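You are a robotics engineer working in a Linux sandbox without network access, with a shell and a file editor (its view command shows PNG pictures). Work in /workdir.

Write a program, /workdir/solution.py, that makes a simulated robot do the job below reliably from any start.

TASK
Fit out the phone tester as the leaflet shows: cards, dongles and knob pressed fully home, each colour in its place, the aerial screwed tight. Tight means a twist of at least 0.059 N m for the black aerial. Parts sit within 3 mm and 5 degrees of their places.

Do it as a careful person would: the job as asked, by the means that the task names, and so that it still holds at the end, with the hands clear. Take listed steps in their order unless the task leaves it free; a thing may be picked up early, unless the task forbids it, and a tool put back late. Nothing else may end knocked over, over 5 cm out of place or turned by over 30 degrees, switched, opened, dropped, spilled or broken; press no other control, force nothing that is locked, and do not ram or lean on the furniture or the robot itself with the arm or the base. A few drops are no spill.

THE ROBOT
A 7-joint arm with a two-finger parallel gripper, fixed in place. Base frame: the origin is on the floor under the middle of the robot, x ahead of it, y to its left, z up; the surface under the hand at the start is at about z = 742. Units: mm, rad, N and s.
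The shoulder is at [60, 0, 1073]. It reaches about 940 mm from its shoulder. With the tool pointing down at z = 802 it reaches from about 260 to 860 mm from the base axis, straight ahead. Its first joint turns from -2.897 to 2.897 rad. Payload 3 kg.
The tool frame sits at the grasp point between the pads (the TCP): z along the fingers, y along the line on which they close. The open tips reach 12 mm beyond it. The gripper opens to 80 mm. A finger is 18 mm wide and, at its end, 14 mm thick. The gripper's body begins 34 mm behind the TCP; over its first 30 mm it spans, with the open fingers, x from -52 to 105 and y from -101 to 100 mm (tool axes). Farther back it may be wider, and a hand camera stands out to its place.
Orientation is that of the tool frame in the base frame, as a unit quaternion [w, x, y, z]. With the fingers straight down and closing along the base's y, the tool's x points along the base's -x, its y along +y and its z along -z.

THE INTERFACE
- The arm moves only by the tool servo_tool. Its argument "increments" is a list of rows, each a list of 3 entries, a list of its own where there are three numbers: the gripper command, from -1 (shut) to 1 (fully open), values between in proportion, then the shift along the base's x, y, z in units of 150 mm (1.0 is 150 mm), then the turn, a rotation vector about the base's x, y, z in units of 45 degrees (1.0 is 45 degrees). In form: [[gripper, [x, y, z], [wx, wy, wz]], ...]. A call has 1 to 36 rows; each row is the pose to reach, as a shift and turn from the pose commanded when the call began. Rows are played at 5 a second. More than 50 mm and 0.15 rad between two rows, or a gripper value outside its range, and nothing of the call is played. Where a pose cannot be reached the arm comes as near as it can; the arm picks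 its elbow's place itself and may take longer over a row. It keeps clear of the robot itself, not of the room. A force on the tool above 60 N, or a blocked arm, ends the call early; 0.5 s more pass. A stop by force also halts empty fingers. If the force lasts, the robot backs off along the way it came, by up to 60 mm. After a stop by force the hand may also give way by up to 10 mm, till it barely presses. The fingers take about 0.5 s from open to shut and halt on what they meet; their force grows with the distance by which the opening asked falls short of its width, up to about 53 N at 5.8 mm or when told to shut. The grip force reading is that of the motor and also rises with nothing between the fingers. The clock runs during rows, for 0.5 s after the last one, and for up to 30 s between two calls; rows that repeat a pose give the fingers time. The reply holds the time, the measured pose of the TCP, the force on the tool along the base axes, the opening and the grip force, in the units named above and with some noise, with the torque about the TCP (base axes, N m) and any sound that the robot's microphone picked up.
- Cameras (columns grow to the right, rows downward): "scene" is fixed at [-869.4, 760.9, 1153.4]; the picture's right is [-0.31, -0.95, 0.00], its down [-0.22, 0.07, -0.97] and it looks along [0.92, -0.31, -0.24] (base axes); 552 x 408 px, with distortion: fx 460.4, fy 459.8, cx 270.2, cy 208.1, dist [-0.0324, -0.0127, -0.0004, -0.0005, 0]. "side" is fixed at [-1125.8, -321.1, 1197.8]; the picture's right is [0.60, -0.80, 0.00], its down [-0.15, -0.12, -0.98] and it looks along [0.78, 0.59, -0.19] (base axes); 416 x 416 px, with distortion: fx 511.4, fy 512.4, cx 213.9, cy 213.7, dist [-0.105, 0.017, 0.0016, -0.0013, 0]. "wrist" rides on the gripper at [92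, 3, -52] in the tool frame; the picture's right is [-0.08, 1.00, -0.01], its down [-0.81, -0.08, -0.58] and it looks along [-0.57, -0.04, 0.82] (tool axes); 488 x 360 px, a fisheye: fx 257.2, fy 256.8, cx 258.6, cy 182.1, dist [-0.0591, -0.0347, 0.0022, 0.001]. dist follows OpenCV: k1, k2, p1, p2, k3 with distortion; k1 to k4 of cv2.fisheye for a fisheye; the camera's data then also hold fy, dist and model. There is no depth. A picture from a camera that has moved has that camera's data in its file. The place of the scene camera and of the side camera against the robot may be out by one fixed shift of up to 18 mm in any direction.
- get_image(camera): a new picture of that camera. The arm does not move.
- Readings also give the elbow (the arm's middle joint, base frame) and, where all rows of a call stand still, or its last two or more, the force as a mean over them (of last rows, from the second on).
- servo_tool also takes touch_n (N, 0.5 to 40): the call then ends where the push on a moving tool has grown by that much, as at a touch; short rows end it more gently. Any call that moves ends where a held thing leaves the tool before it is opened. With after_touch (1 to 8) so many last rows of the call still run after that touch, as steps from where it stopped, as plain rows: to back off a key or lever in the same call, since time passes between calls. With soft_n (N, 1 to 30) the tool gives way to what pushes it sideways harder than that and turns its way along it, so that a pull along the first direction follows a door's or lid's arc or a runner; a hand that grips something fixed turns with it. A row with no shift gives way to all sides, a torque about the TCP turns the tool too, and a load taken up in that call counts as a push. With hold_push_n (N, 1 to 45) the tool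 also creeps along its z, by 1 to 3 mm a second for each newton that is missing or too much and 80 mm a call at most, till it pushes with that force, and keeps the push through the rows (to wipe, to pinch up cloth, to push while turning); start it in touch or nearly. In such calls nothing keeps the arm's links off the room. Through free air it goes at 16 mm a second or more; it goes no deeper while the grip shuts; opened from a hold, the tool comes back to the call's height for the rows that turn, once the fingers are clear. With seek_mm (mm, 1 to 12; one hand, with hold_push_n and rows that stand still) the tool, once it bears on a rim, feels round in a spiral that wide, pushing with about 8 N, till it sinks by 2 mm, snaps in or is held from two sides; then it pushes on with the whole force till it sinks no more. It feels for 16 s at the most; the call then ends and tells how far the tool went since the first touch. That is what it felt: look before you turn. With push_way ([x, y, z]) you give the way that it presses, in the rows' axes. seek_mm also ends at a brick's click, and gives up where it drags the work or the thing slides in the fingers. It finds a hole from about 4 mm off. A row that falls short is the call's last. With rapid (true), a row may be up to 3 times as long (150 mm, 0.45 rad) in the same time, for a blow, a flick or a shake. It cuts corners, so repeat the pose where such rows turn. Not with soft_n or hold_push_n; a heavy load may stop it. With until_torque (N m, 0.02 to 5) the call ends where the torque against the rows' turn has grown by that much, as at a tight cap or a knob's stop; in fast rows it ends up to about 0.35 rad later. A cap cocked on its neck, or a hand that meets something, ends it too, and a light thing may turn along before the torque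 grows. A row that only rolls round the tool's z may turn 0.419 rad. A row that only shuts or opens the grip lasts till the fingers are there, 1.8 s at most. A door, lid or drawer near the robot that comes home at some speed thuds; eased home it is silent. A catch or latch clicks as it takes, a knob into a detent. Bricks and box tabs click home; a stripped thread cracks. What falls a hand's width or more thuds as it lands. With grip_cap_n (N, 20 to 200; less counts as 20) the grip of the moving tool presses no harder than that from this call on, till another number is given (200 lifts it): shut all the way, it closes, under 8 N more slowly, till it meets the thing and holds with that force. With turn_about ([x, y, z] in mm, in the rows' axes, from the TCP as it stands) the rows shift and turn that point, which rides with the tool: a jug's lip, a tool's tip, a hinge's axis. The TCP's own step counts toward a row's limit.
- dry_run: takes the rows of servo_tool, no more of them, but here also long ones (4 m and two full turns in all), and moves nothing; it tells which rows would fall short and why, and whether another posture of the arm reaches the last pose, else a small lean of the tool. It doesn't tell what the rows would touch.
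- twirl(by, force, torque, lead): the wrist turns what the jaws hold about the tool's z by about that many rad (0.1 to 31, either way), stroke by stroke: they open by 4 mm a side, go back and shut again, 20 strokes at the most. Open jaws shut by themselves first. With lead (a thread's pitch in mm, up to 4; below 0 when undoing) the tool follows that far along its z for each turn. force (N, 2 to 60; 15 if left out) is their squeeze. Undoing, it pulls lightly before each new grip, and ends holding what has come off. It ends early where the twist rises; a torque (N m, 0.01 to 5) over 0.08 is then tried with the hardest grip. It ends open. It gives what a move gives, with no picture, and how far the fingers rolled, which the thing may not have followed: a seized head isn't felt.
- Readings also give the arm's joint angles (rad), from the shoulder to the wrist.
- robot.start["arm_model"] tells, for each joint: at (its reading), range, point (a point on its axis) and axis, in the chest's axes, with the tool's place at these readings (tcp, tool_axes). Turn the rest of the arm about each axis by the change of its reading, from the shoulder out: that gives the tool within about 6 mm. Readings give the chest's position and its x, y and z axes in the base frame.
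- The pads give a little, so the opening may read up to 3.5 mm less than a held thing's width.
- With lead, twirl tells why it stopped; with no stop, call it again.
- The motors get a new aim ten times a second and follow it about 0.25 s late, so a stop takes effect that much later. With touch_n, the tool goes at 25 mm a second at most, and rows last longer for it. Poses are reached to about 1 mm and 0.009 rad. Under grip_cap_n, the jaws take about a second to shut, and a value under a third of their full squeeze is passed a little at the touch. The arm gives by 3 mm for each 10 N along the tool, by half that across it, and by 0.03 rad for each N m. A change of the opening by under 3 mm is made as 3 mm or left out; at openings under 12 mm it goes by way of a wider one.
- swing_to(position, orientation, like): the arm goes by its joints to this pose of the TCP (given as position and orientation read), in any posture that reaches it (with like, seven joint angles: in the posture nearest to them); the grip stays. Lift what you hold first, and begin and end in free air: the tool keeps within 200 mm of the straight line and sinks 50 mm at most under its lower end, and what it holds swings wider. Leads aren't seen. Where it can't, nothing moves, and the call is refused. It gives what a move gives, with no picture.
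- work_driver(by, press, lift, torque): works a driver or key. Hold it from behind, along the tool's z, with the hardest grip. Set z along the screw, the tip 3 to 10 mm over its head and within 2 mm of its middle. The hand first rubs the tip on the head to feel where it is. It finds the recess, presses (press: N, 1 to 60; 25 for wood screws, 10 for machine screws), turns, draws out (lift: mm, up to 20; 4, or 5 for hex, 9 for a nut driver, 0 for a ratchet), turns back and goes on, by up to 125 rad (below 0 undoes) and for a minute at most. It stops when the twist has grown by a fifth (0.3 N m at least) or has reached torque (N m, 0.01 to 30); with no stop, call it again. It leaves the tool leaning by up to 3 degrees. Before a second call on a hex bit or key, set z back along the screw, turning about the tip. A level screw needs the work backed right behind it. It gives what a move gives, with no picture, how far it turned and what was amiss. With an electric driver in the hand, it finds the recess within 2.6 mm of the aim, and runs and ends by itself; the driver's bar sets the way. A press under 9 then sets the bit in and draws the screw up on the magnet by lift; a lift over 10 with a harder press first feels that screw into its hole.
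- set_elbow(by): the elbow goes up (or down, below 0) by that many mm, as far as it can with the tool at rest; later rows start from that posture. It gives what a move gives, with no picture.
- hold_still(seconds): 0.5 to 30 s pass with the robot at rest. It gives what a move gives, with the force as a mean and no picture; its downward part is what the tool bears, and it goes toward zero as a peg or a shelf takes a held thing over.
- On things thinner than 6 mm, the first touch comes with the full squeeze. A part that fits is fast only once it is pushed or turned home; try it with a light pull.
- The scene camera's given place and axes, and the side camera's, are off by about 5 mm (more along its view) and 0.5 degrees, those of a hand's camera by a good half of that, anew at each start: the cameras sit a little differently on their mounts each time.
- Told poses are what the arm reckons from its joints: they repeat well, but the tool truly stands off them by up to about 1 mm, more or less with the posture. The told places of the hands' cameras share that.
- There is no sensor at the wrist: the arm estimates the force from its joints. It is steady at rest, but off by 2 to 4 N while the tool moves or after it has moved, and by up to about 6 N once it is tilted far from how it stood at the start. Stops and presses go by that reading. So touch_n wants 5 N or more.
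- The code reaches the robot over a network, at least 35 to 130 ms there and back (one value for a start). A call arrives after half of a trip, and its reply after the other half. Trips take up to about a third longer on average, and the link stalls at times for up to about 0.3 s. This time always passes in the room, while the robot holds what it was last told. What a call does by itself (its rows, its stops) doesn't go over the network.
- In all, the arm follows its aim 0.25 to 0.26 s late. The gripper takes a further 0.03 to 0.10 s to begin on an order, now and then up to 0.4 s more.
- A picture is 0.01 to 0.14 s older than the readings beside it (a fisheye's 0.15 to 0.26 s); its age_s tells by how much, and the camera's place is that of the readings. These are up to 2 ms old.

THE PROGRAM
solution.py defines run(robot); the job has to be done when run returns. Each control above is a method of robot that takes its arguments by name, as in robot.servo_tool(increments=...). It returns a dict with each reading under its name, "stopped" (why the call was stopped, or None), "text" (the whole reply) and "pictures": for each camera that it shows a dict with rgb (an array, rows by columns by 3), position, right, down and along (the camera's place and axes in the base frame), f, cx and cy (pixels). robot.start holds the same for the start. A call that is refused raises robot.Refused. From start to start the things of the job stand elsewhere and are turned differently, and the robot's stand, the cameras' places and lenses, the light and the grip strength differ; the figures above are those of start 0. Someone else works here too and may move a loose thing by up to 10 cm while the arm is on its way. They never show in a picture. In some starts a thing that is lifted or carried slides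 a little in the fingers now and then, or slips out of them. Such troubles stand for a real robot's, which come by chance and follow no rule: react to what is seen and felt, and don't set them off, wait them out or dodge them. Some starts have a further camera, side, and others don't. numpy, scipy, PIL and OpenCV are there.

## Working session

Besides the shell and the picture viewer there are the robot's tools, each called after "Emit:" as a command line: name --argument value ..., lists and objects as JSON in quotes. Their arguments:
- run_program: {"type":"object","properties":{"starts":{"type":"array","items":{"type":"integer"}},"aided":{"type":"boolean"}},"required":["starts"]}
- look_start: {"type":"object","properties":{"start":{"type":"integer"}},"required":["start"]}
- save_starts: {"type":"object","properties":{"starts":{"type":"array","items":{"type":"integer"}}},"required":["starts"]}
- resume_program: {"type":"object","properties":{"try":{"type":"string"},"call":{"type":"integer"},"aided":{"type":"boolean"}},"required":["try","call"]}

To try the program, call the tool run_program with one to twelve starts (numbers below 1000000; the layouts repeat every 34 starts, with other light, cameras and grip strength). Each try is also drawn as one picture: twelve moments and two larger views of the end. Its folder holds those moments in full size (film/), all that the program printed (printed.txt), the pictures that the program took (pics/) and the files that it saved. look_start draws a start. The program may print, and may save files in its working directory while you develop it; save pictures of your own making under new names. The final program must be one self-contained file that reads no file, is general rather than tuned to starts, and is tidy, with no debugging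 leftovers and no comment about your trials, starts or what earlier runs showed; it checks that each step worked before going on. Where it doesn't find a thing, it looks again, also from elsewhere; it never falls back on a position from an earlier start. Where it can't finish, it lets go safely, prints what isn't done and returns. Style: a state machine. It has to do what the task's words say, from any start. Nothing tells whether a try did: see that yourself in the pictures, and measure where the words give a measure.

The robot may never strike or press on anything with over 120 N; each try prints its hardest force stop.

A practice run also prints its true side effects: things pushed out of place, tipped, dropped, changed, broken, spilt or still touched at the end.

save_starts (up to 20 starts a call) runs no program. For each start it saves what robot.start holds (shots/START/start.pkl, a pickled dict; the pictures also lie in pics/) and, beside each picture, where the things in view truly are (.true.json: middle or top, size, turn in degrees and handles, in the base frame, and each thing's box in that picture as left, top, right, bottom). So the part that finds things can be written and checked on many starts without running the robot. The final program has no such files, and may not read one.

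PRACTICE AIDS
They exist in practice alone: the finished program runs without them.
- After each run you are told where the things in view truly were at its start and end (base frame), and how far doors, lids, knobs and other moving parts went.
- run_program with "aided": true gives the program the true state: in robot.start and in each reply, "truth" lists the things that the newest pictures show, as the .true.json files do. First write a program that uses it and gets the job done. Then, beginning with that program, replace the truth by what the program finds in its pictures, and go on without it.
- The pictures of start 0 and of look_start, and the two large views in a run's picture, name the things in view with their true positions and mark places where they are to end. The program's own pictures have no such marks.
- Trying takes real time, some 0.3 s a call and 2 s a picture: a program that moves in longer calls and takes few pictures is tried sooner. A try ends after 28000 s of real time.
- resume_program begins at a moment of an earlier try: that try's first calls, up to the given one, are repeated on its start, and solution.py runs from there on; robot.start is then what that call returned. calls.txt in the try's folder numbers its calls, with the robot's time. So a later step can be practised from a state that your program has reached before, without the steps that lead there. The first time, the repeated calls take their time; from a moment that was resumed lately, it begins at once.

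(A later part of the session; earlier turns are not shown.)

```bash
cd /workdir && cat src/00_head.py src/10_geometry.py src/20_models.py
```

```text
"""Fits out the phone tester as its leaflet shows: cards, dongles, knob, aerial.

Everything is found with the wrist camera, by fitting the outlines of simple solids to the
pictures. A state machine (class Job, at the end) takes the parts one by one, and checks each
step by sight, force, depth or sound. Units: mm, rad, N and s.
"""
import copy
import itertools
from collections import Counter
from dataclasses import dataclass, field, replace
from enum import Enum, auto
from functools import lru_cache
from typing import Callable

import cv2
import numpy as np
from scipy.ndimage import gaussian_filter
from scipy.optimize import linear_sum_assignment
from scipy.spatial import ConvexHull
from scipy.spatial.transform import Rotation

UP = np.array([0.0, 0.0, 1.0])
QUARTER = np.pi / 2
DEG = np.pi / 180


class Setback(Exception):
    """A step did not work out."""


# ---------------------------------------------------------------------------------------------
# Geometry
# ---------------------------------------------------------------------------------------------

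def rotation(vector):
    return cv2.Rodrigues(np.array(vector, float))[0]


def rotation_vector(axes):
    return Rotation.from_matrix(axes).as_rotvec()


def wrap(angle):
    return (angle + np.pi) % (2 * np.pi) - np.pi


def length(vectors):
    return np.linalg.norm(vectors, axis=-1)


def unit(vectors):
    return vectors / (length(vectors)[..., None] + 1e-9)


def towards(heading):
    return np.stack([np.cos(heading), np.sin(heading), np.zeros_like(heading)], axis=-1)


def bearing(vector):
    return float(np.arctan2(vector[1], vector[0]))


def swing(start, end):
    """The rotation vector of the shortest turn from one direction to another."""
    across = np.cross(start, end)
    return unit(across) * np.arctan2(length(across), np.dot(start, end))


@dataclass(frozen=True, eq=False)
class Pose:
    """A frame. Coordinates in it are nominal ones, which its scale turns into mm."""
    origin: np.ndarray
    axes: np.ndarray
    scale: float = 1.0

    @staticmethod
    def level(origin, yaw=0.0, scale=1.0):
        return Pose(np.array(origin, float), rotation(yaw * UP), scale)

    @property
    def yaw(self):
        return bearing(self.axes[:, 0])

    @property
    def tilt(self):
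        return np.arccos(np.clip(self.axes[2, 2], -1, 1))

    def world(self, points):
        return self.origin + self.scale * np.asarray(points, float) @ self.axes.T

    def local(self, points):
        return (points - self.origin) @ self.axes / self.scale

    def child(self, offset=(0, 0, 0), yaw=0.0):
        return Pose(self.world(offset), self.axes @ rotation(yaw * UP), self.scale)

    def shifted(self, shift):
        return replace(self, origin=self.origin + shift)

    def raised(self, height):
        return self.shifted(height * UP)

    def turned(self, vector, about):
        turn = rotation(vector)
        return Pose(about + turn @ (self.origin - about), turn @ self.axes, self.scale)

    def nudged(self, step):
        """Moved by (shift, rotation vector, growth), all in its own axes."""
        return Pose(self.origin + self.axes @ step[:3], self.axes @ rotation(step[3:6]),
                    self.scale * (1 + step[6]))

    def carrying(self, inner):
        """The pose of something that is given in this frame."""
        return Pose(self.origin + self.axes @ inner.origin, self.axes @ inner.axes, inner.scale)

    def holder(self, inner):
        """The frame within which this pose is inner."""
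        axes = self.axes @ inner.axes.T
        return Pose(self.origin - axes @ inner.origin, axes)

    def within(self, outer):
        """This pose, given in another frame."""
        return Pose((self.origin - outer.origin) @ outer.axes, outer.axes.T @ self.axes, self.scale)


@dataclass(frozen=True, eq=False)
class Edges:
    """Points on edges. tone weighs the colour step from outside to inside; zero takes any."""
    points: np.ndarray
    along: np.ndarray
    outward: np.ndarray
    tone: np.ndarray

    @staticmethod
    def of(points, along, outward, tone):
        return Edges(*(np.broadcast_to(np.asarray(column, float), np.shape(points))
                       for column in (points, along, outward, tone)))

    @staticmethod
    def line(start, end, outward, tone, spacing):
        start, end = np.array(start, float), np.array(end, float)
        count = int(np.clip(length(end - start) / spacing, 2, 24))
        shares = np.arange(1, count + 1)[:, None] / (count + 1)
        return Edges.of(start + shares * (end - start), unit(end - start), outward, tone)

    @staticmethod
    def polygon(corners, height, tone, spacing):
        """A level polygon whose corners run anticlockwise."""
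        corners = [np.array([x, y, height], float) for x, y in corners]
        return Edges.join(Edges.line(a, b, unit(np.cross(b - a, UP)), tone, spacing)
                          for a, b in zip(corners, corners[1:] + corners[:1]))

    @staticmethod
    def join(several):
        columns = zip(np.empty((4, 0, 3)), *((e.points, e.along, e.outward, e.tone) for e in several))
        return Edges(*(np.vstack(column) for column in columns))

    def only(self, keep):
        return Edges(self.points[keep], self.along[keep], self.outward[keep], self.tone[keep])

    def placed(self, pose):
        return Edges(pose.world(self.points), self.along @ pose.axes.T, self.outward @ pose.axes.T,
                     self.tone)


ANY_TONE = (0, 0, 0)
DARKER = (-0.4, -0.4, -0.2)
PALER = (-1.0, 0, 1.7)      # in a view whose channels are sorted
SHINIER = (-0.3, 0, 1.1)


def rectangle(x, y, width, depth):
    return [(x + i * width / 2, y + j * depth / 2) for i, j in ((-1, -1), (1, -1), (1, 1), (-1, 1))]


class Box:
    def __init__(self, xs, ys, zs):
        self.low, self.high = np.sort(np.array([xs, ys, zs], float), axis=1).T
        self.middle, self.half = (self.low + self.high) / 2, (self.high - self.low) / 2
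        self.corners = np.array(list(itertools.product(xs, ys, zs)), float)

    @staticmethod
    def upright(width, depth, foot, top, x=0.0, y=0.0):
        return Box((x - width / 2, x + width / 2), (y - depth / 2, y + depth / 2), (foot, top))

    def distance(self, points):
        beyond = np.array([np.abs(points[..., i] - self.middle[i]) - self.half[i] for i in range(3)])
        return np.linalg.norm(np.maximum(beyond, 0), axis=0) + np.minimum(beyond.max(axis=0), 0)

    def surface(self, spacing):
        ticks = [np.linspace(a, b, int((b - a) / spacing) + 2) for a, b in zip(self.low, self.high)]
        points = np.stack(np.meshgrid(*ticks), axis=-1).reshape(-1, 3)
        return points[self.distance(points) > -1e-6]

    def facets(self, spacing):
        """Small patches of the faces: their middles, and their normals scaled by their areas."""
        counts = np.ceil(2 * self.half / spacing).astype(int)
        cell = 2 * self.half / counts
        for index, axis, side in itertools.product(np.ndindex(*counts), range(3), (-1, 1)):
            if not 0 <= index[axis] + side < counts[axis]:
                normal = side * np.eye(3)[axis]
                yield self.low + cell * (index + (normal + 1) / 2), normal * cell.prod() / cell[axis]

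    def entry(self, eye, rays, margin=0.0):
        """The multiple of each ray at which it meets the box; infinite if it misses."""
        first, second = (np.array([(side[..., i] / (rays[..., i] + 1e-9)) for i in range(3)])
                         for side in (self.low - margin - eye, self.high + margin - eye))
        enter, leave = np.minimum(first, second).max(axis=0), np.maximum(first, second).min(axis=0)
        return np.where((enter < leave) & (leave > 0), enter, np.inf)

    def hides(self, eye, points, margin):
        return self.entry(eye, points - eye, margin) < 1

    def outline(self, eye, tone=ANY_TONE, spacing=2.5):
        lines, basis = [], np.eye(3)
        for axis, i, j in itertools.product(range(3), (-1, 1), (-1, 1)):
            one, other = i * basis[axis - 1], j * basis[axis - 2]
            middle = self.middle + (one + other) * self.half
            if ((eye - middle) @ one > 0) != ((eye - middle) @ other > 0):
                half = basis[axis] * self.half
                lines.append(Edges.line(middle - half, middle + half, one + other, tone, spacing))
        return Edges.join(lines)


class Cylinder(Box):
    """An upright cylinder, which may taper. It hides what its bounding box hides."""

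    def __init__(self, radius, foot, top, top_radius=None):
        super().__init__((-radius, radius), (-radius, radius), (foot, top))
        self.ends = ((radius, foot), (top_radius or radius, top))
        self.corners = np.vstack([radius * towards(np.arange(0, 360, 30) * DEG) + height * UP
                                  for radius, height in self.ends])

    def surface(self, spacing):
        return np.linspace(*np.split(self.corners, 2), int(2 * self.half[2] / spacing) + 2).reshape(-1, 3)

    def facets(self, spacing):
        count = int(2 * self.half[2] / spacing) + 1
        for radius, height in np.linspace(*self.ends, 2 * count + 1)[1::2]:
            for way in towards(np.arange(0, 360, 45) * DEG):
                yield radius * way + height * UP, way * radius * QUARTER * self.half[2] / count

    def outline(self, eye, tone=ANY_TONE, spacing=2.5):
        lines = []
        for (radius, height), face in zip(self.ends, (-1, 1)):
            ring = towards(np.arange(0, 2 * np.pi, spacing / radius))
            ring = ring[(ring @ eye > radius) != (face * (eye[2] - height) > 0)]
            lines.append(Edges.of(radius * ring + height * UP, np.cross(UP, ring),
                                  ring + face * UP, tone))
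        if length(eye[:2]) > 2 * self.half[0]:
            for side in (-1, 1):
                out = towards(bearing(eye) + side * np.arccos(self.half[0] / length(eye[:2])))
                foot, top = (radius * out + height * UP for radius, height in self.ends)
                lines.append(Edges.line(foot, top, out, tone, spacing))
        return Edges.join(lines)


@dataclass(frozen=True, eq=False)
class Body:
    """Solids at a pose."""
    pose: Pose
    solids: tuple

    def corners(self):
        return self.pose.world(np.vstack([solid.corners for solid in self.solids]))

    def surface(self, spacing=5.0):
        return self.pose.world(np.vstack([solid.surface(spacing) for solid in self.solids]))

    def distance(self, points):
        points = self.pose.local(points)
        return self.pose.scale * np.min([solid.distance(points) for solid in self.solids], axis=0)

    def entry(self, eye, rays, margin=0.0):
        eye, rays = self.pose.local(eye), rays @ self.pose.axes / self.pose.scale
        return np.min([solid.entry(eye, rays, margin) for solid in self.solids], axis=0)

    def hides(self, eye, points):
        return self.entry(eye, points - eye, 1.5) < 1


def outline_of(solids, tone=ANY_TONE, spacing=2.5):
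    """A function that gives the outline of these solids as an eye sees it."""
    def outline(eye):
        lines = []
        for solid in solids:
            edges = solid.outline(eye, tone, spacing)
            for other in solids:
                if other is not solid:
                    edges = edges.only(~other.hides(eye, edges.points, 0.2))
            lines.append(edges)
        return Edges.join(lines)
    return outline


# ---------------------------------------------------------------------------------------------
# The things of the job at their nominal size. Each frame has its origin under the thing's middle.
# ---------------------------------------------------------------------------------------------

ROUGH_BENCH_HEIGHT = 742.0

# The tester: x runs along its rows of sockets, y from the dongles' row to the cards' row.
BOARD = 26.2
BOARD_SIZE = (192.0, 122.0)
COLUMNS = (-76.0, -40.0, -4.0, 32.0)
CARD_ROW, DONGLE_ROW = 30.0, -34.0
SHAFT, STUD = (74.0, -30.0), (74.0, 36.0)
CARD_SOCKETS = tuple(Box.upright(9.2, 37.7, BOARD, BOARD + 9.4, x, CARD_ROW) for x in COLUMNS)
USB_SOCKETS = tuple(Box.upright(11.2, 18.7, BOARD, BOARD + 10.2, x, DONGLE_ROW) for x in COLUMNS)
TESTER_CASE = (Box.upright(200, 130, 0, BOARD), Box.upright(240, 24, 0, 5))
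TESTER_FITTINGS = (*CARD_SOCKETS, *USB_SOCKETS, Box.upright(8, 8, BOARD, BOARD + 16.5, *SHAFT),
                   Box.upright(8, 8, BOARD, BOARD + 15, *STUD))

# The racks: y runs along the row of seats.
SEATS = (-69.0, -23.0, 23.0, 69.0)
CARD_RACK = (Box.upright(55.7, 183.6, 0, 24.3),)
DONGLE_RACK = (Box.upright(39.7, 183.5, 0, 16.5),)

# The leaflet: x runs along its foot; its drawings are given on the leaning sheet.
LEAFLET_SLOPE = 60 * DEG
SHEET = (Box((-224, 224), (0, 325), (-2, 0)),)
PLAN_MIDDLE, PLAN_SCALE = (134.75, 73.5), 0.6
DARK_DRAWINGS = (rectangle(*PLAN_MIDDLE, 119.5, 78),
                 [(-99, 81), (-99, 69), (1, 23), (46, 66), (46, 78), (-55, 122)],
                 [(-212, 218), (-142, 188), (-112, 215), (-112, 223), (-177, 252)])


# Colours as they look beside paper of this brightness.
PAPER = 235
CARD_COLOURS = {"green": (53, 105, 70), "red": (140, 56, 58),
                "black": (52, 53, 55), "blue": (58, 84, 145)}
DONGLE_COLOURS = {"yellow": (200, 172, 60), "orange": (198, 104, 54),
                  "white": (215, 215, 210), "purple": (98, 66, 140)}
BLACK, WHITE, GOLD, STEEL = (45, 45, 46), (215, 215, 205), (175, 130, 50), (170, 172, 180)


@dataclass(frozen=True, eq=False)
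class Kind:
    """A kind of part. It stands along z, and is widest along x; a card's tab is at +x."""
    name: str
    solids: tuple
    paints: tuple        # of the solids; None is the part's own colour
    outline: Callable    # as it stands
    grip: float          # height of the grasp point over the foot of a part that stands,
    fallen_grips: tuple  # and of one that has fallen over
    widths: tuple        # between the jaws, when they close along y and along x
    turns: int           # in so many equal turns it fits its place
    rest: float          # height of its foot over the bench where it waits,
    mouth: float         # where it first meets its place on the tester,
    home: float          # and where it is fully home
    entered: float       # so near to a place, it no longer stands on the rim
    inset: float = 0.0   # how far beyond the TCP the grasp point lies
    rack: tuple = ()
    palette: dict = None

    @property
    def top(self):
        return self.solids[0].high[2]

    @property
    def middle(self):
        return (self.top + (len(self.solids) > 1) * self.solids[-1].high[2]) / 2 * UP

    @property
    def is_round(self):
        return self.widths[0] == self.widths[1]

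    def whole_outline(self, eye):
        """The outline in any pose. Of the knob it has the faces' rims and the bore as well."""
        lines, slant = [outline_of(self.solids)(eye)], unit(eye - self.middle)[2]
        if self is KNOB and abs(slant) > 0.3:
            rim = ring(*self.solids[0].ends[int(slant > 0)], ANY_TONE, 26)
            lines += [rim.only(rim.outward @ eye > 11)] + [ring(2.7, 0, DARKER, 16)] * int(slant < 0)
        return Edges.join(lines)

    def settled(self, pose, height):
        """How the part comes to rest when it is let go at this pose on a level of this height."""
        middle = pose.world(self.middle)
        for _ in range(4):
            faces = ConvexHull(Body(pose, self.solids).corners() - middle).equations
            pose = pose.turned(swing(faces[(faces[:, 2] / faces[:, 3]).argmax(), :3], -UP), middle)
        return pose.raised(height - Body(pose, self.solids).corners()[:, 2].min())


def ring(radius, height, tone, count):
    ways = towards(np.linspace(0, 2 * np.pi, count, endpoint=False))
    return Edges.of(radius * ways + height * UP, np.cross(UP, ways), ways, tone)


def knob_outline(eye):
    """The near rim of the knob's top, which may look like the bench but is paler than its side."""
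    rim = ring(10.2, 15.7, PALER, 44 * int(unit(eye - 16 * UP)[2] > 0.2))
    return rim.only(rim.outward @ eye > 11)


CARD_SOLIDS = (Box.upright(40.2, 6.9, 39.3, 48.8), Box((13.3, 20.2), (-3.7, 3.7), (38, 49.6)),
               Box.upright(39.4, 1.6, 9, 39.3), Box.upright(30, 1.6, 0, 9))
DONGLE_SOLIDS = (Box.upright(17.5, 8.2, 10.8, 48.9), Box.upright(12, 4.5, 0, 10.8))
AERIAL_SOLIDS = (Cylinder(4.6, 31, 77, 3.8), Cylinder(5.7, 9, 31), Cylinder(6.8, 0, 9))

CARD = Kind("card", CARD_SOLIDS, (None, WHITE, None, GOLD), outline_of(CARD_SOLIDS),
            grip=44.5, fallen_grips=(44, 49), widths=(7, 40), turns=1,
            rest=4.3, mouth=BOARD + 9.4, home=BOARD + 1, entered=6.5,
            rack=CARD_RACK, palette=CARD_COLOURS)
DONGLE = Kind("dongle", DONGLE_SOLIDS, (None, STEEL), outline_of(DONGLE_SOLIDS),
              grip=43, fallen_grips=(36, 44), widths=(9, 18), turns=2,
              rest=6.5, mouth=BOARD + 10.2, home=BOARD + 1, entered=7.5,
              rack=DONGLE_RACK, palette=DONGLE_COLOURS)
KNOB = Kind("knob", (Cylinder(11, 0, 16, 10),), (STEEL,), knob_outline,
            grip=11, fallen_grips=(11,), widths=(21.5, 21.5), turns=24,
            rest=0, mouth=BOARD + 16.5, home=BOARD + 4.5, entered=6, inset=6.5)
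AERIAL = Kind("aerial", AERIAL_SOLIDS, (BLACK, BLACK, GOLD), outline_of(AERIAL_SOLIDS[:2], DARKER),
              grip=68, fallen_grips=(42, 56, 68), widths=(8.5, 8.5), turns=24,
              rest=5, mouth=BOARD + 15, home=BOARD + 6, entered=4.5)
AERIAL_STAND = (Cylinder(16, 0, 4),)
THREAD_PITCH = 0.7


def top_rim(box, tone, spacing):
    return Edges.polygon(rectangle(*box.middle[:2], *2 * box.half[:2]), box.high[2], tone, spacing)


def tester_outline(eye):
    """The blue board has little red in it, and more blue than its chips."""
    lines = [Edges.polygon(rectangle(0, 0, *BOARD_SIZE), BOARD, (-1, 0, 0), 9)]
    for x, slot, usb in zip(COLUMNS, CARD_SOCKETS, USB_SOCKETS):
        rim = top_rim(slot, (1, 0, 0), 3)
        lines += [rim.only(((eye - rim.points) * rim.outward).sum(axis=1) < 0),
                  top_rim(usb, (1, 0, 0), 3),
                  Edges.polygon(rectangle(x + 14.8, 3.8, 12.6, 12.5), BOARD, (1, 0, -1), 4)]
    edges = Edges.join(lines)
    covered = np.any([box.hides(eye, edges.points, 1) for box in CARD_SOCKETS + USB_SOCKETS], axis=0)
    return edges.only(~covered | (edges.points[:, 2] > BOARD + 1))


def sheet_of(leaflet):
    return replace(leaflet, axes=leaflet.axes @ rotation((LEAFLET_SLOPE, 0, 0)))


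def leaflet_outline(_eye):
    flat = Edges.join(Edges.polygon(corners, 0, DARKER, 6) for corners in DARK_DRAWINGS)
    return flat.placed(sheet_of(Pose.level((0, 0, 0))))


# The hand, in the tool's frame, and the forearm, along whose x the wrist lies.
FINGERTIP = 11.5


@lru_cache
def fingers(opening):
    inner = opening / 2
    steps = (((0, 14), (-6, FINGERTIP)), ((3, 20), (-14, -6)), ((3, 26), (-36, -14)))
    return tuple(Box((-9.5, 9.5), side * (inner + np.array(ys)), zs)
                 for side in (-1, 1) for ys, zs in steps)


PALM = (Box((-21, 21), (-97, 97), (-42, -35)), Box((-26, 26), (-101, 101), (-100, -41)))
HAND = (*PALM, Box((-52, 0), (-23, 23), (-90, -45)), Box((-72, 0), (-72, 72), (-130, -98)),
        Box((-55, 55), (-55, 55), (-260, -100)),
        Box((0, 70), (-14, 14), (-125, -75)), Box((70, 100), (-14, 14), (-100, -58)))
CAMERA_RADIUS = 18.0
FOREARM = tuple(Box((-280, end), (-130, 130), (-half, half)) for end, half in ((20, 58), (37, 48), (48, 37), (54, 20)))
```

```bash
cd /workdir && cat src/50_arm.py
```

```text
# ---------------------------------------------------------------------------------------------
# The arm
# ---------------------------------------------------------------------------------------------

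WIDE_OPEN = 80.0
UPPER_ARM, LOWER_ARM, FOREARM_KINK = 326.6, 392.8, 12.1 * DEG
HAND_LENGTH, WRIST_OFFSET = 207.0, 88.0
ARM_SPANS = (240.0, 716.5)
MOST_ROWS = 36


def hand_axes(heading, pitch=0.0, roll=0.0):
    """Fingers down and the camera facing the heading; a positive pitch raises its gaze."""
    return rotation(heading * UP) @ rotation((0, -pitch, 0)) @ rotation((roll, 0, 0)) * (-1, 1, -1)


@dataclass(frozen=True, eq=False)
class Posture:
    """How the arm stands, with its elbow up, for a pose of the tool."""
    forearm: Pose
    roll: float      # of the last joint from the middle of its range, but for the tool's lean
    slack: float     # from the arm's limits: positive with a margin, -1 at them


class Arm:
    """Moves the robot by poses of its tool, and keeps its latest reading."""

    def __init__(self, robot):
        self.robot, self.reading, self.mount = robot, robot.start, Mount()
        model = robot.start["arm_model"]
        self.shoulder = np.add(robot.start["chest position"], model["point"][1])
        self.middle_roll, self.most_roll = np.mean(model["range"][6]), np.ptp(model["range"][6]) / 2
        self.camera = told_camera(robot.start["pictures"]["wrist"]).within(self.pose)
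        self.asked_opening = WIDE_OPEN
        self.snapped = False

    @property
    def pose(self):
        return tool_pose(self.reading)

    @property
    def opening(self):
        return self.reading["width"]

    @property
    def force(self):
        return np.array(self.reading.get("mean force", self.reading["ft_force"]), float)

    @property
    def is_wound(self):
        """Whether a far lean of the tool has turned the wrist over."""
        return abs(self.reading["joint angles"][4]) > 1.1

    def forearm(self, tool, roughly):
        """The forearm's pose, given roughly its direction, toward which the wrist is bent."""
        z = tool.axes[:, 2]
        wrist = tool.origin - HAND_LENGTH * z - WRIST_OFFSET * unit(roughly - (roughly @ z) * z)
        reach = wrist - self.shoulder
        cosine = (LOWER_ARM ** 2 + reach @ reach - UPPER_ARM ** 2) / (2 * LOWER_ARM * length(reach))
        dip = np.arccos(min(cosine, 1)) - np.arcsin(unit(reach)[2]) + FOREARM_KINK
        return Pose(wrist, rotation(bearing(reach) * UP) @ rotation((0, dip, 0)))

    def posture(self, tool):
        x, y, z = tool.axes.T
        straight = self.forearm(tool, tool.origin - self.shoulder + 200 * UP)
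        forearm = self.forearm(tool, self.forearm(tool, straight.axes[:, 0]).axes[:, 0])
        outward = rotation(swing(-UP, z)) @ towards(bearing(forearm.origin - self.shoulder))
        roll, bent = (np.arctan2(way @ y, -way @ x) for way in (outward, forearm.axes[:, 0]))
        roll, added = wrap(roll - self.middle_roll), np.clip(wrap(bent - roll), -1.1, 1.1)
        span = length(forearm.origin - self.shoulder)
        slack = min(span - ARM_SPANS[0], (ARM_SPANS[1] - span) / 3,
                    (self.most_roll - max(abs(roll), abs(roll + added))) / 0.08 - 1,
                    (0.5 - z @ straight.axes[:, 2]) / 0.04)
        return Posture(forearm, roll, slack)

    def upright_between(self, start, goal):
        """The pose with the fingers down that lies half way between two poses."""
        point = (start.origin + goal.origin) / 2
        roll = (self.posture(start).roll + self.posture(goal).roll) / 2
        return Pose(point, hand_axes(bearing(point - self.shoulder) - roll - self.middle_roll))

    def path(self, waypoints, stride, turn):
        """Poses from the first waypoint on, turning the way that the last joint allows."""
        poses = []
        for start, goal in zip(waypoints, waypoints[1:]):
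            tilt, shift = swing(start.axes[:, 2], goal.axes[:, 2]), goal.origin - start.origin
            first, last, untwisted = (self.posture(pose).roll for pose in
                                      (start, goal, Pose(goal.origin, rotation(tilt) @ start.axes)))
            twist = last - first - wrap(untwisted - first)
            count = int(max(length(shift) / stride, np.hypot(length(tilt), twist) / turn)) + 1
            poses += [Pose(start.origin + share * shift,
                           rotation(share * tilt) @ start.axes @ rotation(share * twist * UP))
                      for share in np.arange(1, count + 1) / count]
        return poses

    def rows(self, poses, since):
        rows, turn = [], np.zeros(3)
        for pose in poses:
            short = rotation_vector(pose.axes @ since.axes.T)
            turn = short if length(short - turn) < np.pi else short - 2 * np.pi * unit(short)
            rows.append([2 * self.asked_opening / WIDE_OPEN - 1,
                         ((pose.origin - since.origin) / 150).tolist(), (turn / (45 * DEG)).tolist()])
        return rows

    def can_follow(self, waypoints):
        poses = self.path([self.pose, *waypoints], 150, 0.5)
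        return "would fall short" not in self.robot.dry_run(increments=self.rows(poses, self.pose))

    def note(self, reading):
        """Keeps a reading, and gives the reason why its call was stopped, if it was."""
        self.reading = reading
        self.snapped |= "snap" in str(reading.get("heard"))
        return reading["stopped"] or ""

    def move(self, *waypoints, stride=35.0, rest=2, **touch):
        """Goes through the waypoints. With touch_n, tells whether it stopped at a touch."""
        since = self.pose
        poses = self.path([since, *waypoints], stride, 0.14)
        poses += poses[-1:] * rest
        for first in range(0, len(poses), MOST_ROWS):
            some = poses[first:first + MOST_ROWS]
            stopped = self.note(self.robot.servo_tool(increments=self.rows(some, since), **touch))
            if any(key.startswith("out of reach") for key in self.reading):
                raise Setback("the arm fell short")
            if "left the tool" in stopped:
                raise Setback("it slipped out of the fingers")
            if stopped and not touch:
                raise Setback(f"the arm was {stopped}")
            if stopped:
                return True
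            since = some[-1]
        return False

    def settle(self, goal):
        """Takes out what is left of the way to a pose."""
        for _ in range(2):
            left = goal.within(self.pose)
            if length(left.origin) > 0.4 or length(rotation_vector(left.axes)) > 0.006:
                self.move(goal, stride=10)

    def raise_elbow(self):
        """Puts the elbow back up if it has wandered to one side."""
        if abs(self.posture(self.pose).forearm.local(self.reading["elbow"])[1]) > 70:
            self.note(self.robot.set_elbow(by=300))

    def swing_over(self, point):
        """Swings into the usual posture, with the fingers down at this point."""
        heading = bearing(point - self.shoulder)
        turn = np.roll(Rotation.from_matrix(hand_axes(heading)).as_quat(), 1)
        self.note(self.robot.swing_to(position=point.tolist(), orientation=turn.tolist(),
                                      like=[heading, 0.2, 0, 2, 0, 0.9, 0]))

    def jaws(self, opening):
        opening = float(min(opening, WIDE_OPEN))
        if opening != self.asked_opening:
            self.asked_opening = opening
            self.move(self.pose, rest=1)

    def view(self):
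        picture = self.robot.get_image(camera="wrist")["pictures"]["wrist"]
        return View(picture, told_camera(picture).holder(self.camera), self.opening, self.mount)

    def seek(self):
        """Feels round for the hole under the held thing, and tells whether it found one."""
        stopped = self.note(self.robot.servo_tool(increments=self.rows([self.pose] * 3, self.pose),
                                                  hold_push_n=10, seek_mm=5, push_way=[0, 0, -1]))
        return self.snapped or "it sank" in stopped

    def press(self, unloaded, most_force, lowest):
        """Presses down in steps, giving way sideways, till something snaps; then eases off.
        Tells whether it snapped or got as low as it may."""
        start, asked, stopped = self.pose.origin, np.zeros(3), False
        for _ in range(30):
            load, through = self.force - unloaded, self.snapped or self.pose.origin[2] < lowest
            if through or stopped or load[2] > most_force:
                break
            step = np.append(0.12 * load[:2], -2.0)
            asked += step
            stopped = self.move(self.pose.shifted(step), touch_n=40)
        if asked.any() and not stopped:     # a stop eases the push by itself
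            self.move(self.pose.shifted(self.pose.origin - start - asked), stride=5)
        return through

    def crank(self, point, strokes):
        """Screws down what stands upright at this point, with the hand leaning outward all along."""
        outward, opening = bearing(point - self.shoulder), self.asked_opening
        arc = [Pose(point, hand_axes(outward + turn * DEG, 12 * DEG)) for turn in range(63, -64, -7)]
        for _ in range(strokes):
            self.settle(arc[0])
            self.jaws(0)
            self.move(*arc)
            self.jaws(opening)

    def twirl(self, angle, torque, lead):
        """Screws down what stands between the jaws, and tells whether that took the torque."""
        return "rose to the torque" in self.note(
            self.robot.twirl(by=angle, force=30, torque=torque, lead=lead))
```

```bash
cd /workdir && cat src/60_plan.py; cat dev/tail.py
```

```text
# ---------------------------------------------------------------------------------------------
# Choosing grasps, places and routes that keep clear of everything
# ---------------------------------------------------------------------------------------------

HOVER = 35.0
STEPS = (CARD, DONGLE, KNOB, AERIAL)
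STANDING = 12 * DEG
LEANS = sorted(itertools.product(np.arange(-45, 31, 15) * DEG, np.arange(-14, 15, 14) * DEG), key=length)
DRAG_COSTS = {CARD: -70, DONGLE: 15, KNOB: 200, AERIAL: 200}    # round parts roll from under a finger
SPARE_SPOTS = [(x, y, 0) for y in (-120, -165) for x in (-45, 105, -110, 30)]


@dataclass(frozen=True, eq=False)
class Place:
    pose: Pose       # of a part that sits there
    turns: int       # in so many equal turns it may sit there
    depth: float     # by so much it sinks in
    steady: bool = True


class Status(Enum):
    WAITING = auto()
    HELD = auto()
    LOST = auto()
    FITTED = auto()


@dataclass(eq=False)
class Part:
    kind: Kind
    name: str
    paints: list
    home: Place
    pose: Pose       # where it was last known to be
    status: Status = Status.WAITING
    misgrips: list = field(default_factory=list)   # its poses in the tool at failed picks and at strokes
    strokes: list = field(default_factory=list)    # (its pose, the stroke) for those that it has had

    def contrasted(self, view):
        """The view in which to look for the outline of its kind."""
        return view.sorted_against(self.paints[0]) if self.kind is KNOB else view

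    def sits_in(self, place):
        offset = self.pose.origin - place.pose.origin
        return length(offset[:2]) < 3 and offset[2] < place.depth + 1 and self.pose.tilt < 10 * DEG


class Scene:
    """What is known of the things on the bench."""

    def __init__(self):
        self.tester, self.fixtures, self.parts = None, [], []
        self.seats = {kind: [] for kind in STEPS}

    def bodies(self, without=None, done=()):
        """All but one part; parts of the steps that are taken as done are in their homes."""
        return self.fixtures + [
            Body(part.home.pose if part.kind in done else part.pose, part.kind.solids)
            for part in self.parts
            if part is not without and part.status in (Status.WAITING, Status.FITTED)]

    def is_loose(self, part):
        return not any(part.sits_in(place) for place in (part.home, *self.seats[part.kind]))

    def free_seats(self, part):
        others = [other for other in self.parts if other is not part and other.status is Status.WAITING]
        return [seat for seat in self.seats[part.kind] if not any(other.sits_in(seat) for other in others)]

    def standing_places(self, kind):
        spots = [Place(self.tester.child(spot), kind.turns, 0) for spot in SPARE_SPOTS]
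        return spots if kind.is_round else self.seats[kind]

    def lying_places(self, kind, pose):
        """Places at the spare spots where the part leans as it does at this pose."""
        middle, lowest = pose.world(kind.middle), Body(pose, kind.solids).surface()[:, 2].min()
        for spot, yaw in itertools.product(SPARE_SPOTS, np.arange(0, 360, 30) * DEG):
            shift = self.tester.world(spot) - (*middle[:2], lowest)
            yield Place(pose.turned(yaw * UP, middle).shifted(shift), 1, 0, steady=False)


@dataclass(frozen=True, eq=False)
class Grasp:
    kind: Kind
    held: Pose       # the part within the tool's frame
    width: float
    opening: float
    bite: float      # by so much the fingertips reach under the grasp point


@dataclass(frozen=True, eq=False)
class Stroke:
    """A move of the shut fingertips that pushes a fallen part along, or drags it by its top."""
    start: Pose
    way: np.ndarray
    distance: int
    drags: bool

    @property
    def shift(self):
        return self.distance * self.way


def way_out(tool):
    """The most upward direction in which open jaws can leave what is between them."""
    return unit(UP - tool.axes[2, 1] * tool.axes[:, 1])


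def backed_off(tool, distance=HOVER):
    return tool.shifted(distance * way_out(tool))


def fingertips_at(point, axes, opening):
    """The pose of the tool over a point, with the fingertips as low as that point."""
    tool = Pose(point, axes)
    return tool.raised(point[2] - Body(tool, fingers(opening)).corners()[:, 2].min())


def lean_of(tool):
    return np.pi - tool.tilt


def apart(one, other):
    """How much two poses differ, with 2 degrees counting as a millimetre."""
    between = one.within(other)
    return length(between.origin) + length(rotation_vector(between.axes)) / (2 * DEG)


def free_run(is_free, most):
    """The longest distance, in steps of 10 mm, up to which all is free."""
    return max(itertools.takewhile(is_free, range(0, most + 1, 10)), default=0)


def ranked(scored):
    return sorted((entry for entry in scored if entry[0] < np.inf), key=lambda entry: entry[0])


def least(scored):
    return min(scored, key=lambda entry: entry[0], default=(np.inf, None))


class Space:
    """The free room for the arm while it deals with one part."""
    PLENTY = 25.0

    def __init__(self, arm, scene, part=None, done=()):
        self.arm, self.scene, self.part = arm, scene, part
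        self.bench = scene.tester.origin[2] if scene.tester else ROUGH_BENCH_HEIGHT
        self.points = np.hstack([np.empty((3, 0))]
                                + [body.surface().T for body in scene.bodies(part, done)]).copy()
        self.camera = (Box(*(arm.camera.world((0, 0, -8))[:, None] + (0, 0))),)

    def gap_to(self, body, margin=0.0):
        corners, reach = body.corners(), self.PLENTY + margin
        low, high = corners.min(axis=0), corners.max(axis=0)
        near = ((self.points > low[:, None] - reach) & (self.points < high[:, None] + reach)).all(axis=0)
        return min(body.distance(self.points.T[near]).min(initial=reach), low[2] - self.bench) - margin

    def gap(self, tool, opening, grasp=None, slack=0.0):
        """The room round the arm, and round what it holds; negative if it cannot be there."""
        bodies = [(Body(tool, fingers(round(opening))), 0), (Body(tool, self.camera), CAMERA_RADIUS),
                  (Body(tool, HAND), 1.5)]
        if grasp:
            bodies.append((Body(tool.carrying(grasp.held), grasp.kind.solids), 0))
        gap = self.PLENTY
        for body, margin in bodies:
            gap = min(gap, self.gap_to(body, margin))
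            if gap < 0:
                return gap
        posture = self.arm.posture(tool)
        return min(gap, self.gap_to(Body(posture.forearm, FOREARM))) if posture.slack > slack else -1.0

    def awkwardness(self, tool, opening):
        """Small for a roomy pose with the wrist in mid range, infinite for an impossible one."""
        if self.gap(tool, opening) < 0.2 or self.arm.posture(tool.raised(80)).slack < -0.5:
            return np.inf
        tightness = 4 / max(self.gap(backed_off(tool, 2), opening), 0.2)
        posture = self.arm.posture(tool)
        return tightness + (posture.roll / self.arm.most_roll) ** 6 + 0.5 * max(1 - posture.slack, 0)

    def route(self, goal, grasp=None):
        """Waypoints to the goal, over whatever stands between, or None."""
        arm, start = self.arm, self.arm.pose

        def free_ways(upright):
            for level in min(start.origin[2], goal.origin[2]) + np.arange(0, 250, 12):
                first, last = (pose.raised(max(level - pose.origin[2], 0)) for pose in (start, goal))
                over = [first, arm.upright_between(first, last), last] if upright else [first, last]
                if all(self.gap(pose, arm.opening, grasp, -1) > 10
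                       for pose in over + arm.path(over, 15, 0.12)):
                    yield [*over, goal]

        ways = (way for upright in (False, True) for way in itertools.islice(free_ways(upright), 0, 5, 4))
        return next(filter(arm.can_follow, ways), None)

    def grasp_at(self, tool, pose, width, clearance):
        """(awkwardness, grasp) with the tool here or, on a fallen part, as deep as it can go."""
        opening, bite = round(width) + clearance, np.abs(way_out(tool) @ tool.axes) @ (9, 0, FINGERTIP)
        back = int(bite - 1) if pose.tilt > STANDING else 0
        while back > 0 and self.gap(backed_off(tool, back - 1), opening) > 0.3:
            back -= 1
        tool, bite = backed_off(tool, back), bite - back
        failures = sum(apart(pose.holder(held), tool) < 6 for held in self.part.misgrips)
        return (self.awkwardness(tool, opening) + max(3 - bite, 0) + 2 * failures ** 2,
                Grasp(self.part.kind, pose.within(tool), width, opening, bite))

    def grasps(self, pose):
        """(awkwardness, grasp) for the ways to take the part squarely at this pose."""
        kind, size, stands = self.part.kind, pose.scale, pose.tilt <= STANDING
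        sides = 4 if not kind.is_round else 60 if stands else 2
        styles = (itertools.product([kind.grip], (0, 4.5), (12, 7)) if stands
                  else itertools.product(kind.fallen_grips, [0], [12]))
        pitches, found = np.arange(-90, 91, 5 if stands and kind.is_round else 2.5) * DEG, {}
        for style, side, pitch in itertools.product(styles, range(sides), pitches):
            height, short, clearance = style
            heading = 2 * np.pi * side / sides + kind.is_round * bearing(pose.axes[2])
            by_edges = sides == 4 and side % 2
            tool = pose.carrying(Pose(size * height * UP, hand_axes(heading, pitch)))
            if lean_of(tool) < 55 * DEG and abs(tool.axes[2, 1]) < 0.7:
                tool = tool.child(-(kind.inset + short) * UP)
                cost, grasp = self.grasp_at(tool, pose, size * kind.widths[by_edges], clearance)
                cost += 2 * np.hypot(pitch, lean_of(tool)) + 2 * by_edges + 0.8 * short + 25 / clearance
                found.setdefault((style, pitch, side * (sides <= 4)), []).append((cost, grasp))
        return ranked(least(alike) for alike in found.values())

    def pinches(self):
        """Like grasps, but from any side and anywhere along the part, which may turn in the jaws."""
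        kind, pose, found = self.part.kind, self.part.pose, []
        points = Body(pose, kind.solids).surface(2)
        for lean, share, heading in itertools.product(LEANS, np.arange(0.2, 1, 0.15), range(0, 360, 15)):
            tool = Pose(pose.world(share * kind.top * UP),
                        hand_axes(bearing(pose.axes[:, 2]) + heading * DEG, *lean))
            beside, across, _ = tool.local(points).T
            between = np.abs(beside) < 10
            low, high = across[between].min(), across[between].max()
            turn = (np.ptp(across) > high - low + 3) * np.arcsin(0.99 * abs(tool.axes[:, 1] @ pose.axes[:, 2]))
            if high - low < WIDE_OPEN - 18 and turn < 48 * DEG:
                cost, grasp = self.grasp_at(tool.child((0, (low + high) / 2, 0)), pose, high - low, 8)
                on_pads = across[between & (pose.holder(grasp.held).local(points)[:, 2] < FINGERTIP - 3)]
                if len(on_pads) and np.ptp(on_pads) > 0.85 * grasp.width:
                    found.append((cost + 4 * turn + 2 * lean_of(tool) + 3 * abs(share - 0.6), grasp))
        return ranked(found)

    def placing(self, grasp, place):
        """The awkwardness and the part's pose for the best way to set a held part in a place."""
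        poses = [place.pose.child(yaw=2 * np.pi * turn / place.turns) for turn in range(place.turns)]
        return least((self.awkwardness(pose.holder(grasp.held), grasp.opening), pose) for pose in poses)

    def best_grasp(self, grasps, place):
        """The best of these grasps for bringing the part to a place, or None."""
        best = np.inf, None
        if self.gap_to(Body(place.pose.raised(place.depth + 4), self.part.kind.solids)) > 3:
            for cost, grasp in grasps:
                if cost < best[0]:
                    best = least([best, (cost + self.placing(grasp, place)[0], grasp)])
        return best[1]

    def leg(self, grasps, places, leads_on):
        """The grasp and the first of these places to bring the part to, if it leads on."""
        for place in places:
            grasp = self.best_grasp(grasps, place)
            if grasp and leads_on(place):
                return grasp, place
        return None

    def way_home(self, pose):
        """The first leg from a pose: home, or to a place where the part can be taken anew."""
        home = self.part.home
        return self.leg(self.grasps(pose), [home, *self.scene.standing_places(self.part.kind)],
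                        lambda place: place is home or self.best_grasp(self.grasps(place.pose), home))

    def later(self):
        """The space once all other parts up to this part's step are fitted."""
        return Space(self.arm, self.scene, self.part, STEPS[:STEPS.index(self.part.kind) + 1])

    def way_aside(self):
        """A leg that stands the part on a spare spot, from which there will be a way home."""
        later = self.later()
        return self.leg(self.grasps(self.part.pose), self.scene.standing_places(self.part.kind),
                        lambda place: later.way_home(place.pose))

    def way_into_the_open(self):
        """For a part that cannot be taken squarely: a leg by a pinch, or else a stroke."""
        return self.way_by_pinch() or self.scene.is_loose(self.part) and self.sweep()

    def way_by_pinch(self):
        """A leg that lays the part on a spare spot, from which there will be a way home."""
        kind, later = self.part.kind, self.later()
        pinches, places = self.pinches(), list(self.scene.lying_places(kind, self.part.pose))

        @lru_cache(None)
        def leads_on(place, yaw=0.0):
            lying = kind.settled(place.pose, self.bench)
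            return later.way_home(lying.turned(yaw * UP, lying.world(kind.middle)))

        def surely_leads_on(place):
            return all(leads_on(place, yaw * DEG) for yaw in (-12, 12))

        return self.leg(pinches[:4], places, surely_leads_on) or self.leg(pinches[:30], places, leads_on)

    def can_shift(self, shift):
        return self.gap_to(Body(self.part.pose.shifted(shift + 2 * UP), self.part.kind.solids)) > -1.5

    def roomy_shifts(self):
        """Shifts of the fallen part after which there would be room for several pinches across it."""
        pose, ticks = self.part.pose, range(-210, 211, 14)
        corners, heading = Body(pose, self.part.kind.solids).corners(), bearing(pose.axes[:, 2])
        under = np.append(corners.mean(axis=0)[:2], corners[:, 2].min() + 2)
        opening = round(np.ptp(corners @ towards(heading + QUARTER))) + 20
        tools = [fingertips_at(under, hand_axes(heading + turn, *lean), opening)
                 for lean in LEANS for turn in (0, np.pi)]
        shifts = filter(self.can_shift, np.array(list(itertools.product(ticks, ticks, [0]))))
        return np.reshape([shift for shift in shifts
                           if sum(self.gap(tool.shifted(shift), opening) > 1 for tool in tools) > 3], (-1, 3))

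    def strokes(self, heading, drags):
        """The longest strokes this way, for various poses of the hand."""
        pose, way = self.part.pose, towards(heading)
        points, middle = Body(pose, self.part.kind.solids).surface(3), pose.world(self.part.kind.middle)
        most = free_run(lambda run: self.can_shift(run * way), 160)
        turns = sorted(np.arange(0, 360, 15) * DEG, key=lambda turn: -np.cos(4 * turn))
        line = Pose.level((*middle[:2], points[:, 2].min()), heading)
        approach, starts = ((-UP, [(0, 0, 80), (10, 0, 80)]) if drags
                            else (way, [(-80, aside, rise) for rise in (1.2, 6.5) for aside in (0, 7, -7)]))
        for lean, turn, start in itertools.product(LEANS * (most > 10), turns, starts):
            tool = fingertips_at(line.world(start), hand_axes(heading + turn, *lean), 0)
            ahead = Body(tool, fingers(0)).entry(points, -approach).min()
            tool = tool.shifted(min(ahead - 4 * (not drags), 80) * approach)
            if ahead < 80 and all(apart(pose.holder(held), tool) > 6 for held in self.part.misgrips):
                distance = free_run(lambda run: self.gap(tool.shifted(run * way), 0) > 0.5, most)
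                if distance > 10:
                    yield Stroke(tool, way, distance, drags)

    def sweep(self):
        """The stroke that brings the fallen part nearest to where there is room, or None."""
        roomy = self.roomy_shifts()
        strokes = [replace(stroke, distance=distance)
                   for turn, drags in itertools.product(np.arange(0, 360, 15) * DEG, (False, True))
                   for stroke in itertools.islice(self.strokes(self.scene.tester.yaw + turn, drags), 12)
                   for distance in range(20, stroke.distance + 1, 10)]
        futile = Counter(stroke.drags for pose, stroke in self.part.strokes if apart(pose, self.part.pose) < 12)
        return least((np.sort(length(roomy - stroke.shift))[:5].sum() / 5 + 0.1 * stroke.distance
                      + stroke.drags * DRAG_COSTS[self.part.kind] + 100 * futile[stroke.drags], stroke)
                     for stroke in strokes)[1]

    def over(self, point, opening):
        """The roomiest pose of the tool at a point. It leans only if it has to."""
        outward = towards(bearing(point - self.arm.shoulder))
        for lean in np.arange(0, 9, 0.5) * DEG:
            tools = [Pose(point, rotation(lean * np.cross(outward, UP)) @ hand_axes(heading))
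                     for heading in self.scene.tester.yaw + np.arange(0, 360, 15) * DEG]
            cost, tool = least((self.awkwardness(tool, opening), tool) for tool in tools)
            if cost < np.inf:
                return tool
        raise Setback("there is no room for the hand over it")




# ---- dev recorder (not part of the final program)
import sys, pickle, traceback, time, builtins
DROP = {'card':.2,'dongle':.3,'knob':.7,'aerial':.6}; MOST_SETBACKS = 7; MOST_STEPS = 60
np.set_printoptions(precision=1, suppress=True, linewidth=200)
LOG, REC, JOB, SAID = [], [], [], []
KEYS = ('time_s','position','orientation','ft_force','moment','width','finger_force','joint angles','elbow','chest position','chest axes','text','pictures','truth','stopped','mean force',"joints allow a turn about the tool's z of")
def log(*a): LOG.append(' '.join(str(x) for x in a))
def print(*a):
    if sys.exc_info()[0] not in (None, Setback): log(traceback.format_exc())
    log('##', *a); SAID.append(' '.join(str(x) for x in a))
def solids_name(s): return next((k for k, v in globals().items() if v is s), 'KNOB.solids')
class Spy:
    def __init__(s, robot):
        s.robot, s.start, s.Refused, s.n, s.dropped = robot, robot.start, robot.Refused, 0, set()
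        s.rng = np.random.default_rng(int(np.asarray(robot.start['pictures'].get('wrist', {}).get('rgb', 0)).sum()))
    def drop(s, kw):
        j = JOB[0]; rows = kw['increments']; s.dropped.add(j.part)
        if s.rng.uniform() >= DROP.get(j.part.kind.name, 0): return None
        k = int(len(rows) * s.rng.uniform() ** 1.5 * 0.85); g = 2 * (j.arm.opening + 12) / 80 - 1; log('## HARNESS DROP', k, len(rows))
        rows = rows[:k] + [[g, *r[1:]] for r in rows[k:k + 2]]; rows += [rows[-1]] * 2 + [[-1, *rows[-1][1:]]] * 3
        r = s.robot.servo_tool(increments=rows)
        return {**r, 'stopped': 'the held thing left the tool'}
    def __getattr__(s, name):
        def call(**kw):
            s.n += 1; j = JOB[0]; T = j.scene.tester
            r = name == 'servo_tool' and j.state is State.CARRY and j.part not in s.dropped and s.drop(kw) or getattr(s.robot, name)(**kw)
            tag = f"{s.n} {j.state.name} {j.part.name if j.part else ''} {name[:5]}"
            extra = {k: v for k, v in r.items() if k not in KEYS and not k.startswith('stopped')}
            if name == 'dry_run':
                if 'would fall short' in r: log(tag, str(extra)[:200])
                return r
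            if name == 'get_image':
                REC.append(dict(n=s.n, state=j.state.name, part=j.part.name if j.part else None, pic=r['pictures']['wrist'], width=j.arm.opening, truth=r.get('truth'),
                                held=j.grasp and vars(j.grasp.held), pose=j.part and vars(j.part.pose), home=j.part and vars(j.part.home.pose), paints=j.part and j.part.paints, visit=len(VISITS),
                                bodies=[(vars(b.pose), solids_name(b.solids)) for b in j.scene.bodies(j.part)],
                                parts=[(p.name, vars(p.pose), p.status.name) for p in j.scene.parts]))
                log(tag); return {k: v for k, v in r.items() if k != 'truth'}
            if name == 'swing_to': log('#> swing', j.part.name, r['joint angles'])
            P = tool_pose(r); where = P.origin; A = np.eye(3)
            if T: A = T.axes; where = (P.origin - T.origin) @ A
            foot = '' if not j.holding else f"foot{(P.carrying(j.grasp.held).origin - j.place.pose.origin) @ A}"
            po = j.arm.posture(P)
            log(tag, ','.join(k for k in kw if k not in ('increments', 'camera')), 't', r['time_s'], where, foot, 'F', np.array(r.get('mean force', r['ft_force'])) @ A, 'w', r['width'],
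                'q7 %.2f/%.2f el %d' % (r['joint angles'][6], po.roll - .785, po.forearm.local(r['elbow'])[1]), (r['stopped'] or '').split('; the commanded')[0], extra or '')
            return {k: v for k, v in r.items() if k != 'truth'}
        return call
VISITS = []
def true_of(part):
    for r in REC[:-4:-1]:
        for t in r['truth'] or []:
            if all(w in t['name'] for w in part.name.split()): return t
def watch(name):
    f = getattr(Job, name)
    def g(j):
        VISITS.append(name); t = time.process_time(); held = j.grasp and j.grasp.held; nxt = f(j); p, T = j.part, j.scene.tester
        if name == 'choose' and nxt is State.PICK:
            h = j.grasp.held
            log('#> plan', p.name, 'pitch', round(np.arctan2(-h.axes[0, 2], -h.axes[2, 2]) / DEG), 'w', round(j.grasp.width), 'shallow' * int(j.grasp.bite < 6), 'home' if j.place is p.home else (T.local(j.place.pose.origin), round(j.place.pose.tilt / DEG)), 'cpu', round(time.process_time() - t))
        if name == 'choose' and nxt is State.SWEEP: log('#> ' + ('drag' if j.stroke.drags else 'push') + str(j.stroke.distance), p.name, j.stroke.shift @ T.axes)
        if name == 'carry' and j.hold.held is not held: log('#> slid', p.name, j.hold.held.origin - held.origin, rotation_vector(j.hold.held.axes @ held.axes.T) / DEG)
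        if name == 'find':
            tr = true_of(p); m = p.pose.world(p.kind.top/2*UP)
            log('#> found', p.name, T.local(m), 'tilt', round(p.pose.tilt / DEG), 'true', tr and ((m - tr['centre']), tr.get('tilt')), [round(float(MERITS[-1]), 2)])
        return nxt
    setattr(Job, name, g)
MERITS = [0]
def noting(f):
    def g(*a): r = f(*a); MERITS.append(r[0]); return r
    return g
find_part, find_knob = noting(find_part), noting(find_knob)
for st in State:
    if st is not State.END: watch(st.name.lower())
def run(robot):
    job = Job(Spy(robot)); JOB.append(job); t = time.process_time(); gave = []
    try:
        job.run()
        while DROP and job.pending and len(gave) < 4:
            gave.append(job.part.name); job.scene.parts.remove(job.part); job.scene.fixtures.append(Body(job.part.pose, job.part.kind.solids)); job.state = State.CHOOSE; job.run()
    except Exception: e = traceback.format_exc(); log(e); builtins.print(job.state, job.part and job.part.name, e[-160:])
    builtins.print(len(SAID) - 1, 'setbacks;', gave or '', SAID[-1:])
    sc = job.scene; log('cpu', time.process_time() - t)
    pickle.dump(dict(start=robot.start, rec=REC, mount=job.arm.mount.error, tester=sc.tester and vars(sc.tester), leaflet=job.leaflet and vars(job.leaflet),
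                     racks={k.name: vars(b.pose) for k in (CARD, DONGLE) for b in sc.fixtures if b.solids is k.rack}, parts=[(p.kind.name, p.name, vars(p.home.pose), vars(p.pose), p.status.name, p.paints) for p in sc.parts]), open('rec.pkl', 'wb'))
    open('log.txt', 'w').write('\n'.join(LOG) + '\n')
```

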